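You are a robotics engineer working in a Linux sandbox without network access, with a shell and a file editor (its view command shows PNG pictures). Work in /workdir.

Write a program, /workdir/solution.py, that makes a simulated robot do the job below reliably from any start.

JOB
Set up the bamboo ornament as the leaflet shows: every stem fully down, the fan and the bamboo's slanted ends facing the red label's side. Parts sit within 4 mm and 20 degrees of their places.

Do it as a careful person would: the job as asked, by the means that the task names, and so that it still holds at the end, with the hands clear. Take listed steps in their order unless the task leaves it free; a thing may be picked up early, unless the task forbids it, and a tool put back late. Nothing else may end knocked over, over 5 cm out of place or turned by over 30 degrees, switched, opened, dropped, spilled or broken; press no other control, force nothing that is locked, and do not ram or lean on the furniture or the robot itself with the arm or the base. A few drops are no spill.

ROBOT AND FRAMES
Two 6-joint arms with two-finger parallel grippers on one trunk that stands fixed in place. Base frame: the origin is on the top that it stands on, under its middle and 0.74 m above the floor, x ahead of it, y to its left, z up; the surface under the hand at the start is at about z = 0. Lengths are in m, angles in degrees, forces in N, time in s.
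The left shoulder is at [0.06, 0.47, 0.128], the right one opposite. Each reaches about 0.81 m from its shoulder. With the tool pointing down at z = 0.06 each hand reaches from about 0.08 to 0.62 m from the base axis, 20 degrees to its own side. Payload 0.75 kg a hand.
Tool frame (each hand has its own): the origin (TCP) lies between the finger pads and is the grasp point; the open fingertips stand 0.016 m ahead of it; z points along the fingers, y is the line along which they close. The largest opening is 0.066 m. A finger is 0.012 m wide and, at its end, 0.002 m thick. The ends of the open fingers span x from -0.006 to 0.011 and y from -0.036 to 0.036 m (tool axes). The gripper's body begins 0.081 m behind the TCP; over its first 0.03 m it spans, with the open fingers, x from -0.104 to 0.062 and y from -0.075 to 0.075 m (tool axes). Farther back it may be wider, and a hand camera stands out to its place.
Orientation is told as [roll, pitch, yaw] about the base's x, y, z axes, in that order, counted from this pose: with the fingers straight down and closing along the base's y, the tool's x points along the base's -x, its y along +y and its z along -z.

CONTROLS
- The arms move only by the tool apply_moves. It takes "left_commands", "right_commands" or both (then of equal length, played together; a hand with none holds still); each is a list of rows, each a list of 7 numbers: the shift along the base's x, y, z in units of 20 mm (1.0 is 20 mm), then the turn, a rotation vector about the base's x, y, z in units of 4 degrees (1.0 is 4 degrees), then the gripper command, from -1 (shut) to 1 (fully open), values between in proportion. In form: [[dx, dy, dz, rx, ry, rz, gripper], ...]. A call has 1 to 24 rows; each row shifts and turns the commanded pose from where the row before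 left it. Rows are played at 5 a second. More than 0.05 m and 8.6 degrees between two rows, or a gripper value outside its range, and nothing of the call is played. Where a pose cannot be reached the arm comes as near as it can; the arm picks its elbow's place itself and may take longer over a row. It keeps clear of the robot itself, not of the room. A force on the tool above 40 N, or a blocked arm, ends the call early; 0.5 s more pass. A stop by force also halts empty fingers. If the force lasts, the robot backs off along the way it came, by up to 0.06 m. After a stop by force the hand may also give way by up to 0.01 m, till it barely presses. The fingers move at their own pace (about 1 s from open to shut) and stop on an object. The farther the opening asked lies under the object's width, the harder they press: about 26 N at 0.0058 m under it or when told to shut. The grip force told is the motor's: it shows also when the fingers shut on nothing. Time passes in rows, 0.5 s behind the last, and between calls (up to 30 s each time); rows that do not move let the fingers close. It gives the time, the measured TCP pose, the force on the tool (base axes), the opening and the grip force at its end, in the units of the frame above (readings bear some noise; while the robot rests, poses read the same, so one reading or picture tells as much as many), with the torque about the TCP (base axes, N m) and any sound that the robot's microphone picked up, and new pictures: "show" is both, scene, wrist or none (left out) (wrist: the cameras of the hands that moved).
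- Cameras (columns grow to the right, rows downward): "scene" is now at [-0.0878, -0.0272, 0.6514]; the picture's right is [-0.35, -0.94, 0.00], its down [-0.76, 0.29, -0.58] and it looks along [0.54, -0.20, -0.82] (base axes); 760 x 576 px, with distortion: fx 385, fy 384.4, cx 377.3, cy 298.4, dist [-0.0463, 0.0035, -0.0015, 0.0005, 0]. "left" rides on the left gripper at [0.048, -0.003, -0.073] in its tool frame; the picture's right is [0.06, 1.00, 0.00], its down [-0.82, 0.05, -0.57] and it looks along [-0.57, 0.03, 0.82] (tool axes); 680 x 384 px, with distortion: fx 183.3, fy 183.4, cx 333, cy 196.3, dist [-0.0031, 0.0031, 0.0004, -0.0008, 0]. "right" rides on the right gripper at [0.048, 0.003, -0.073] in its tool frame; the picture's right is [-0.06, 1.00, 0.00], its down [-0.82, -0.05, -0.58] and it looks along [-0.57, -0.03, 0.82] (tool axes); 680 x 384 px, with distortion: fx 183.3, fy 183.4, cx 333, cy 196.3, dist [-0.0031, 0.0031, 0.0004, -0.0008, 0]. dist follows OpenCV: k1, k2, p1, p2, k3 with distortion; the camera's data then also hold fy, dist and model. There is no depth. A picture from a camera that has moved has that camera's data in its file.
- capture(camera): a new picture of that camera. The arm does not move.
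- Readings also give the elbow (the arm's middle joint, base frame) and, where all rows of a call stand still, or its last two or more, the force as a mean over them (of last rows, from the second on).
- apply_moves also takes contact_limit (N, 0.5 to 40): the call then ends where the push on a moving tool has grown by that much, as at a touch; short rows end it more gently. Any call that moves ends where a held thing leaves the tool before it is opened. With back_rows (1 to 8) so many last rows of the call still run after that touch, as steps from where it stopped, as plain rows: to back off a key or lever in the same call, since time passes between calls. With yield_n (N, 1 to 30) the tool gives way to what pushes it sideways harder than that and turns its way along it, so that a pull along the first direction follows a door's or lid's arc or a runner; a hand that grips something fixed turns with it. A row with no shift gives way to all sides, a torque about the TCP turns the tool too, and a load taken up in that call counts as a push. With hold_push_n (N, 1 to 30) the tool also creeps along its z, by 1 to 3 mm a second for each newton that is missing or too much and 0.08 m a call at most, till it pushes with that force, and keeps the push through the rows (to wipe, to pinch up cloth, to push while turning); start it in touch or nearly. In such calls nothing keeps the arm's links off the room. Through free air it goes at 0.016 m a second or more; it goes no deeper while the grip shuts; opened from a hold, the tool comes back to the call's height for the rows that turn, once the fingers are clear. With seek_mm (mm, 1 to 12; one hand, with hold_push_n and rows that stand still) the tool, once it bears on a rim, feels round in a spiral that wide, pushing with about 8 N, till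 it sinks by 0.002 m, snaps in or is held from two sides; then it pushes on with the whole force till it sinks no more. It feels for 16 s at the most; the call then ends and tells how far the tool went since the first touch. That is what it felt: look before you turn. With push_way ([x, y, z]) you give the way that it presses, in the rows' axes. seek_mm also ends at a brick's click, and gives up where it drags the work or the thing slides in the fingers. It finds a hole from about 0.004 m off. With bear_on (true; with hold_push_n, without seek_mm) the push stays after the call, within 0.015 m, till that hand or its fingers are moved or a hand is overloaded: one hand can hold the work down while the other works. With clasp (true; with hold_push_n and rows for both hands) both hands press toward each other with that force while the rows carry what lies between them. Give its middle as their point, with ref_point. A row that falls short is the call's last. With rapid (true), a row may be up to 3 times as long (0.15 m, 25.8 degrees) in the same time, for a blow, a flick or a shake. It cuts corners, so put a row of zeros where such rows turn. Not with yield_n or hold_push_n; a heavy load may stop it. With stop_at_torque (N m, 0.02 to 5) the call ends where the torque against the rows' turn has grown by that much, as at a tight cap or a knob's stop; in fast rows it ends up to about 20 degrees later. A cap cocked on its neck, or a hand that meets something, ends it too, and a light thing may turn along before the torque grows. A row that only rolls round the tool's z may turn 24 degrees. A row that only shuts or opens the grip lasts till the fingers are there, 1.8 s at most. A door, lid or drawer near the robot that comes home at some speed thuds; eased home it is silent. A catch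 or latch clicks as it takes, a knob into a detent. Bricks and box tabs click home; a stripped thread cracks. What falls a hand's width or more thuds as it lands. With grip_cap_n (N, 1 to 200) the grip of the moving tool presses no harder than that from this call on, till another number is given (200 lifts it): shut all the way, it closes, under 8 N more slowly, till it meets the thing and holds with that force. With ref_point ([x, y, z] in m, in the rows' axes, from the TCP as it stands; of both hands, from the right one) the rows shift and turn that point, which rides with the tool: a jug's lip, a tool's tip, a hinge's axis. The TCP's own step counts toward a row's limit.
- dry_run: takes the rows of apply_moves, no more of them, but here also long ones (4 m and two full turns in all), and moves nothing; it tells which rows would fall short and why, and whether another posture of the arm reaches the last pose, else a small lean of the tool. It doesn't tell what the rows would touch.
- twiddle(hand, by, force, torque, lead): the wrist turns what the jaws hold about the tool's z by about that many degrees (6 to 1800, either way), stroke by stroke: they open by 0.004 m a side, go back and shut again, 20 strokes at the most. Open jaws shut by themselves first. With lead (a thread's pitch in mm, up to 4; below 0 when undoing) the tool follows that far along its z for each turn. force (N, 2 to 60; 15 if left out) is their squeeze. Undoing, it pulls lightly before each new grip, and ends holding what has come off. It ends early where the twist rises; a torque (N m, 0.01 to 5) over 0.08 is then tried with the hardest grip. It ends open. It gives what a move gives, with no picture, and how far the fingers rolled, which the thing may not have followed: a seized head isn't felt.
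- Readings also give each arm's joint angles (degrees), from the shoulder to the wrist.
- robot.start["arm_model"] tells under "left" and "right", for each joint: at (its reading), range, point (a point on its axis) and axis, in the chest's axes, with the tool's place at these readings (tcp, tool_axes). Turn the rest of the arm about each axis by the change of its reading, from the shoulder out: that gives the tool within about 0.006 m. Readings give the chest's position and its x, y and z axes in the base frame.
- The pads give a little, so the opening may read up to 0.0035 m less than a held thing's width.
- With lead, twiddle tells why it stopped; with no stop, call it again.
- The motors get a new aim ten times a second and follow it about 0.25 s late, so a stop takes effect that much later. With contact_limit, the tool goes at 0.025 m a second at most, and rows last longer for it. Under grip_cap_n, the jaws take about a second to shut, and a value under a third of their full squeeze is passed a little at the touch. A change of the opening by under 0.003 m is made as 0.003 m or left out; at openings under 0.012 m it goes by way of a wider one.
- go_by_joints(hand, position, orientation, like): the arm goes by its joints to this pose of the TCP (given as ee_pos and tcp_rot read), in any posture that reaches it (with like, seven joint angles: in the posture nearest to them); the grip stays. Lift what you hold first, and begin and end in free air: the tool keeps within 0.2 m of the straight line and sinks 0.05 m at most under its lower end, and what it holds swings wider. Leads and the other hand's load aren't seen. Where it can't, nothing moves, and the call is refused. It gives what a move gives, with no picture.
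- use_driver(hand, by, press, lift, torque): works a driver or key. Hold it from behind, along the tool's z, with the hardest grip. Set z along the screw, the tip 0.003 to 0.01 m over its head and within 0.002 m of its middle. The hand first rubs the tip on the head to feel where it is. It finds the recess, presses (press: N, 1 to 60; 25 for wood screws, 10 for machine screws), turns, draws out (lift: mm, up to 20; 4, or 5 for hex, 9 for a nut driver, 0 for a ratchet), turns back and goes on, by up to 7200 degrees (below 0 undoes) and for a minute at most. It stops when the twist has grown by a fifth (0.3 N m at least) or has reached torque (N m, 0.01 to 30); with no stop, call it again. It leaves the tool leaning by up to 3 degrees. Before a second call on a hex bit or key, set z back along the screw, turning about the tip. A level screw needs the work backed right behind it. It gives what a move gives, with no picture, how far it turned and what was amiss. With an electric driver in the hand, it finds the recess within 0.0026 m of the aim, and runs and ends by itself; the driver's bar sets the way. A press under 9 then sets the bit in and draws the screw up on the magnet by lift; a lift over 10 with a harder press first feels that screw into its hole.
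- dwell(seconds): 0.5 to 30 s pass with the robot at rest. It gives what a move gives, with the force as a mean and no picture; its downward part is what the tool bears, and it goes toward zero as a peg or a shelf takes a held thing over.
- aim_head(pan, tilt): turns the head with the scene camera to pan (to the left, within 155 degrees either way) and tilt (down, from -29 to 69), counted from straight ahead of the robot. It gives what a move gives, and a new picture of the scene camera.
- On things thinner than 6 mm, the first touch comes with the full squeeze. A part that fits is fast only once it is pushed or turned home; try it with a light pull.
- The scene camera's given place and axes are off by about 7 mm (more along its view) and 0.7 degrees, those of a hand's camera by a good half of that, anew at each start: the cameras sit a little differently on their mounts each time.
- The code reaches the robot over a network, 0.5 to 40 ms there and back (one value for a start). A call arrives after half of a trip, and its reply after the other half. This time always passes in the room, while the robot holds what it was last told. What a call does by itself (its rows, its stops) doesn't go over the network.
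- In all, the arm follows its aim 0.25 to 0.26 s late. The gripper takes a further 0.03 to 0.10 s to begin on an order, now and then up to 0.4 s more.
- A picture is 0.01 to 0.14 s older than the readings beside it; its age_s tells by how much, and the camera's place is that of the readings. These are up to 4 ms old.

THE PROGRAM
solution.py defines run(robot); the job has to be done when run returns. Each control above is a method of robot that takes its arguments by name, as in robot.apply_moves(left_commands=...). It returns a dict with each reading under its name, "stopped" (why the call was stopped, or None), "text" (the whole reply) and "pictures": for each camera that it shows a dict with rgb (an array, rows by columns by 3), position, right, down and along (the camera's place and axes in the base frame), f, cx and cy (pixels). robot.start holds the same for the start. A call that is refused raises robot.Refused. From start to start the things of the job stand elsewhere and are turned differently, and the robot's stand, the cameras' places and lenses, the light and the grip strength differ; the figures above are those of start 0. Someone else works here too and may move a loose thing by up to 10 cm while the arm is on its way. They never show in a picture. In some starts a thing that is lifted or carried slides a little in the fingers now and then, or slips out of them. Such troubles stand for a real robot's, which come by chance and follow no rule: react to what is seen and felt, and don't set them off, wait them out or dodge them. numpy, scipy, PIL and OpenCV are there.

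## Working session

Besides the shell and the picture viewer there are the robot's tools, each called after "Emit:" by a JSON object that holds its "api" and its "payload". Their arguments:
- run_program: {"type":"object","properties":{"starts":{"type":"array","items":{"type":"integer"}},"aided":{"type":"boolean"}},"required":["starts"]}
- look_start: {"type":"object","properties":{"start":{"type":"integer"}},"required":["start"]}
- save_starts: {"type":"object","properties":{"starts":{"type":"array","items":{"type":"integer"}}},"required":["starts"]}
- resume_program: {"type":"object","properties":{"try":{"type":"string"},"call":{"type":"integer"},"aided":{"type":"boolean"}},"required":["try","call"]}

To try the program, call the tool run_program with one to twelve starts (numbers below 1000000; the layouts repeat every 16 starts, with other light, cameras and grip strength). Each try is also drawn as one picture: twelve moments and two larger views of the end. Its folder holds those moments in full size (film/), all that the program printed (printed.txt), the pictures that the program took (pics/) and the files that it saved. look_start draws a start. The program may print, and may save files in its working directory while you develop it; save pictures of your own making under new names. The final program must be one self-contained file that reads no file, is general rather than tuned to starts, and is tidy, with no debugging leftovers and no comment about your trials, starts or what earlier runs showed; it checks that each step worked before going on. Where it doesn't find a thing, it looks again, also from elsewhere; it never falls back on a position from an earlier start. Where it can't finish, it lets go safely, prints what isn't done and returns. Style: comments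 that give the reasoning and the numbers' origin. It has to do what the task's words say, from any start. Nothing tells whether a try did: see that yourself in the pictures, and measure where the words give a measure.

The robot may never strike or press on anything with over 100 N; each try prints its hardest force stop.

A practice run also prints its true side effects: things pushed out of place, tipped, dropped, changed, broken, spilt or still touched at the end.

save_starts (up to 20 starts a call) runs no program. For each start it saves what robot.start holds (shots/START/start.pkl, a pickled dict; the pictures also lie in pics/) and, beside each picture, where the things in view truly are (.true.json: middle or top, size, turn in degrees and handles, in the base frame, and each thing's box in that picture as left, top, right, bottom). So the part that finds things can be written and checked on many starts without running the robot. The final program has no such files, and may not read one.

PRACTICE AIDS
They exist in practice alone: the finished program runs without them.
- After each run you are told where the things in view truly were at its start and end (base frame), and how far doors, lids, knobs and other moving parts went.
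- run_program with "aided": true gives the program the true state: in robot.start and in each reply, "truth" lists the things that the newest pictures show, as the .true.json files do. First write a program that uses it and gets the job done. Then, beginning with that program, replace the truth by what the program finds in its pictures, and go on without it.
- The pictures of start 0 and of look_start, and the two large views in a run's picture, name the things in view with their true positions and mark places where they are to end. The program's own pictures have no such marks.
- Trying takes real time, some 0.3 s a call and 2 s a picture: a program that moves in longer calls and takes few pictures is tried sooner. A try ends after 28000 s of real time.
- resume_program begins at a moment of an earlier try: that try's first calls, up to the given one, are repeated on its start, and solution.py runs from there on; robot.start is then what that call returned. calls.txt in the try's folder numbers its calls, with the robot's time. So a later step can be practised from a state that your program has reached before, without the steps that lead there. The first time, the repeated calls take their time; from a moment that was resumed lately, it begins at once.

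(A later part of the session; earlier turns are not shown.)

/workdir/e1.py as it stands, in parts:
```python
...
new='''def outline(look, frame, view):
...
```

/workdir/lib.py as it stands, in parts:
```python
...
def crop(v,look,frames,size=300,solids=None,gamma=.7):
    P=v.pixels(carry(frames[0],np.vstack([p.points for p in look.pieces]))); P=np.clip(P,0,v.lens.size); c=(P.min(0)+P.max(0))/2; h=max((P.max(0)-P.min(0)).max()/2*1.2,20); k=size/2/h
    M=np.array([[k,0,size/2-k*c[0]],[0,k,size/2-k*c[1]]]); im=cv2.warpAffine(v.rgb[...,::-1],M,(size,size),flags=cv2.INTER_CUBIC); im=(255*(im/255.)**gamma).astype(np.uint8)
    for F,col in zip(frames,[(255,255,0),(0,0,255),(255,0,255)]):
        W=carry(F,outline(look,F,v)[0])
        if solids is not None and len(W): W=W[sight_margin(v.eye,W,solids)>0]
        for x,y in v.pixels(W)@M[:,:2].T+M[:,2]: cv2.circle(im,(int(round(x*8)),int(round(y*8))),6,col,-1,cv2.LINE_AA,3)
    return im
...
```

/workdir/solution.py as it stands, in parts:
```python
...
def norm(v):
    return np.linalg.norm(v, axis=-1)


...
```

```bash
cd /workdir && cat > chk029.py <<'E'
import numpy as np
# base x y yaw | short, middle, tall (x y z yaw) | pine, pine, plum, berry, kale (x y z) | fan (x y z yaw); mm, from the true end states
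E={
312:"222 -164 127|207 -153 98 123|228 -181 113 123|189 -188 128 129|156 -151 99|218 -232 99|261 -203 98|194 -116 94|275 -159 73|241 -114 80 -54",
313:"301 -180 -161|287 -191 98 -154|319 -179 113 -159|315 -218 128 -161|268 -239 99|364 -204 99|350 -154 98|246 -191 94|312 -127 73|260 -146 80 19",
314:"222 -180 -87|228 -197 98 -85|226 -163 113 -87|262 -178 128 -90|269 -229 99|264 -127 99|211 -126 98|218 -236 94|175 -155 73|178 -211 80 92",
315:"147 -140 179|130 -145 98 -179|164 -146 113 -177|147 -181 128 180|197 -186 99|95 -184 99|203 -134 98|93 -131 94|176 -95 73|121 -94 80 179",
316:"269 -176 85|266 -159 98 85|262 -193 113 79|229 -173 128 87|221 -224 99|230 -122 99|272 -232 98|281 -122 94|313 -209 73|317 -152 80 -96",
317:"360 -127 -92|364 -145 98 -87|366 -111 113 -97|400 -129 128 -93|401 -179 99|406 -78 99|354 -71 98|350 -182 94|315 -97 73|312 -153 80 -93",
318:"232 -158 14|247 -149 98 25|214 -157 113 10|222 -119 128 14|172 -128 99|270 -102 99|180 -179 98|287 -152 94|216 -209 73|270 -196 80 14",
319:"301 -169 -88|307 -186 98 -82|306 -152 113 -96|342 -168 128 -95|348 -219 99|343 -116 99|291 -115 98|296 -225 94|254 -143 73|257 -199 80 92",
320:"300 -157 -109|299 -175 98 -99|311 -142 113 -103|338 -170 128 -109|358 -123 99|326 -220 99|311 -102 98|275 -206 94|265 -116 73|247 -169 80 -113",
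321:"341 -166 179|324 -171 98 -173|358 -171 113 173|341 -206 128 -175|290 -210 99|392 -210 99|397 -158 98|286 -157 94|369 -120 73|313 -120 80 0",
322:"301 -203 -92|305 -220 98 -94|307 -186 113 -98|341 -204 128 -95|342 -256 99|347 -154 99|295 -147 98|291 -257 94|257 -172 73|254 -229 80 85",
323:"212 -186 -24|230 -189 98 -18|198 -175 113 -26|228 -149 128 -24|276 -166 99|183 -126 99|158 -172 98|260 -216 94|168 -217 73|219 -239 80 -23"}
P=[(51,44),(-51,44)]; H=[[(17,5)],[(-17,5)],[(0,40)],P,P,[(-55,-8)],[(55,-8)],[(-28,-46)],[(28,-46)]]; Z=[98,113,128,99,99,98,94,73,80]
for s,t in E.items():
    b,*parts=[np.array(x.split(),float) for x in t.split('|')]; a=np.radians(b[2]); R=np.array([[np.cos(a),np.sin(a)],[-np.sin(a),np.cos(a)]])
    off=[min(np.linalg.norm(R@(p[:2]-b[:2])-h) for h in hs) for p,hs in zip(parts,H)]
    yaw=[abs((p[3]-b[2]+180)%360-180) for p in parts[:3]]; fan=abs((parts[8][3]-b[2]+90)%180-90)
    print(s,'worst offset %.1f mm, height %.0f mm, bamboo %.0f deg, fan %.0f deg'%(max(off),max(abs(p[2]-z) for p,z in zip(parts,Z)),max(yaw),fan))
E
python chk029.py; md5sum solution.py final_v2.py runs/029_start312/solution.py; cat runs/029*/printed.txt | sort | uniq -c
python - <<'E'
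from PIL import Image
import glob
o=Image.new('RGB',(4*400,3*300))
for i,d in enumerate(sorted(glob.glob('/workdir/runs/029_*'))):
    m=Image.open(sorted(glob.glob(d+'/film/*.png'))[-1]).convert('RGB'); W,H=m.size
    o.paste(m.crop((int(.18*W),int(.02*H),int(.82*W),int(.66*H))).resize((400,300),Image.LANCZOS),((i%4)*400,(i//4)*300))
o.save('/workdir/ends029.png')
E
```

```text
312 worst offset 1.5 mm, height 0 mm, bamboo 4 deg, fan 1 deg
313 worst offset 1.2 mm, height 0 mm, bamboo 7 deg, fan 0 deg
314 worst offset 1.3 mm, height 0 mm, bamboo 3 deg, fan 1 deg
315 worst offset 1.4 mm, height 0 mm, bamboo 4 deg, fan 0 deg
316 worst offset 1.3 mm, height 0 mm, bamboo 6 deg, fan 1 deg
317 worst offset 1.3 mm, height 0 mm, bamboo 5 deg, fan 1 deg
318 worst offset 1.3 mm, height 0 mm, bamboo 11 deg, fan 0 deg
319 worst offset 1.4 mm, height 0 mm, bamboo 8 deg, fan 0 deg
320 worst offset 1.1 mm, height 0 mm, bamboo 10 deg, fan 4 deg
321 worst offset 1.3 mm, height 0 mm, bamboo 8 deg, fan 1 deg
322 worst offset 1.7 mm, height 0 mm, bamboo 6 deg, fan 3 deg
323 worst offset 1.2 mm, height 0 mm, bamboo 6 deg, fan 1 deg
403ef3dd195bf4c2a8ae161383469bc0  solution.py
403ef3dd195bf4c2a8ae161383469bc0  final_v2.py
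403ef3dd195bf4c2a8ae161383469bc0  runs/029_start312/solution.py
     12 The ornament is set up.
      2 Trying again: the pine sprig is not where it was
```

View /workdir/ends029.png

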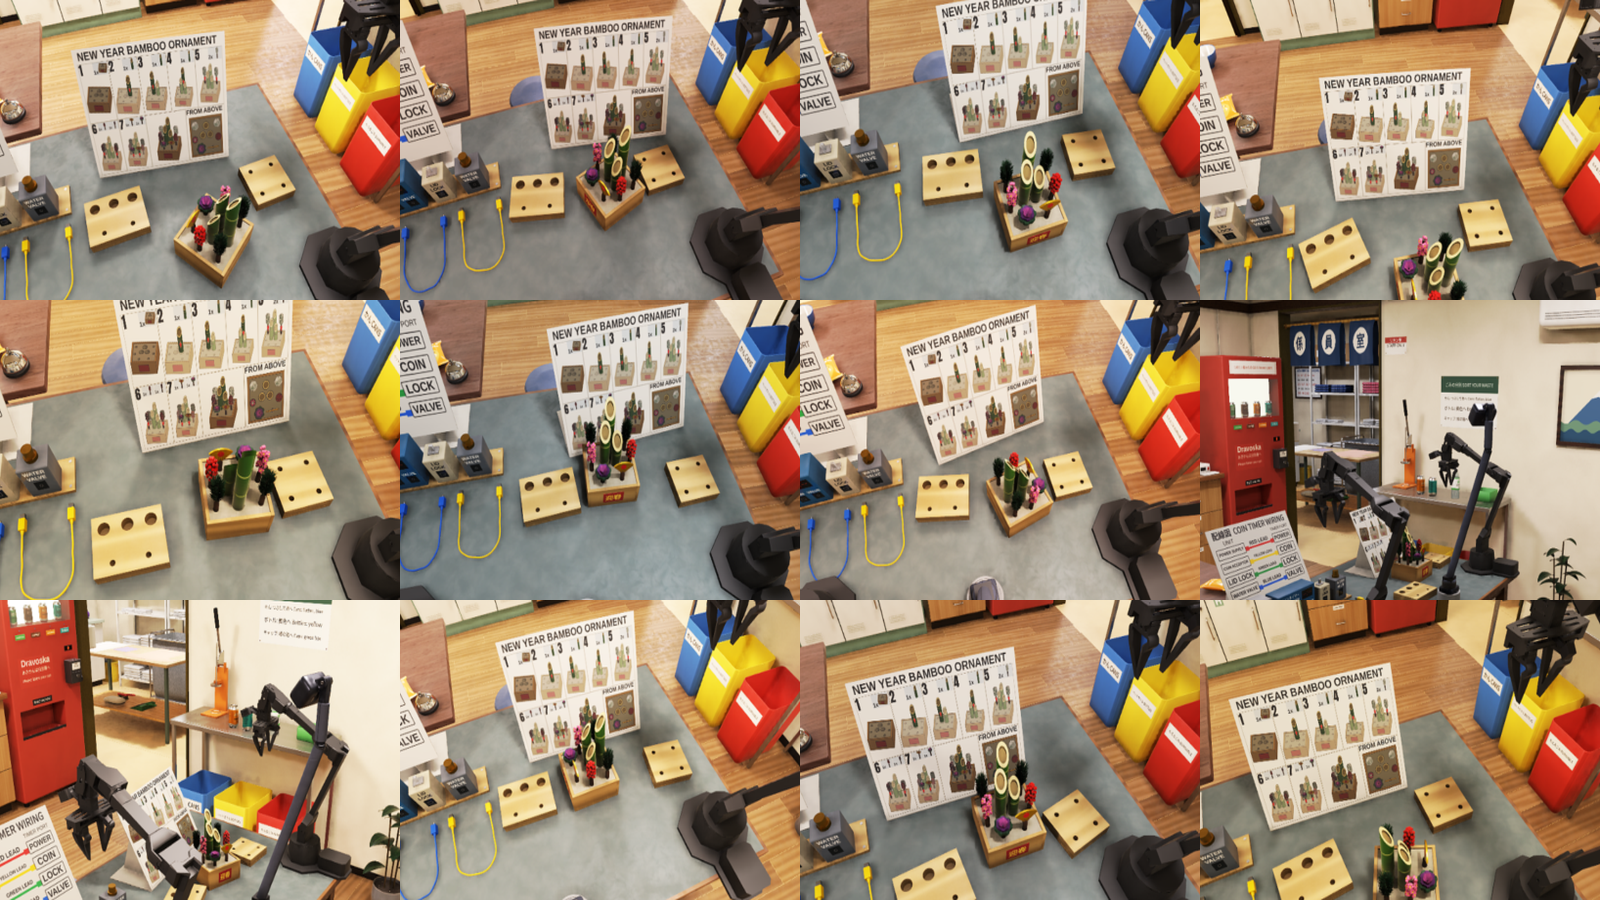

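View /workdir/runs/029_start323/film.png

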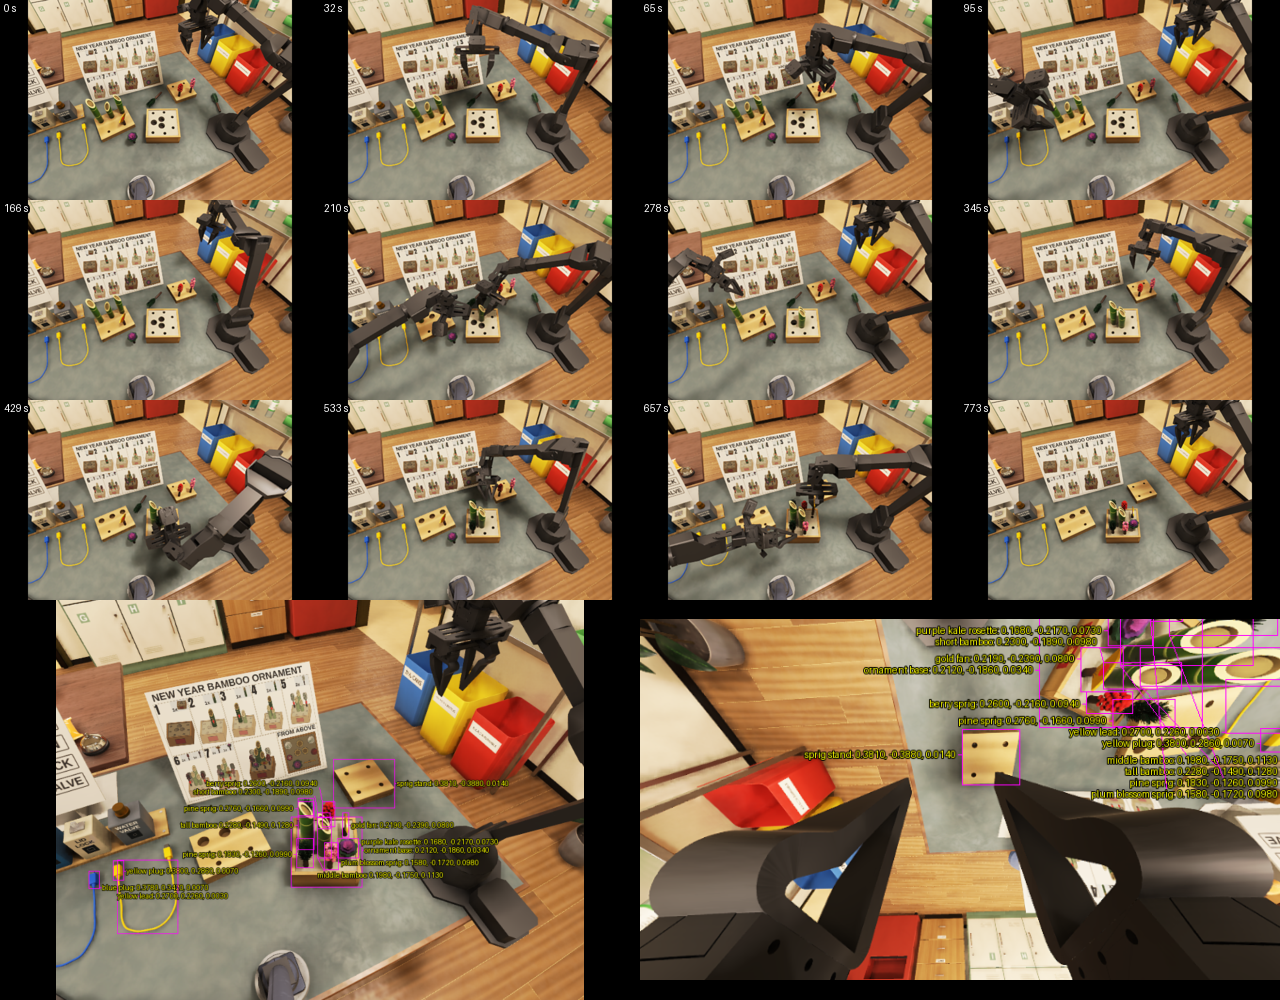

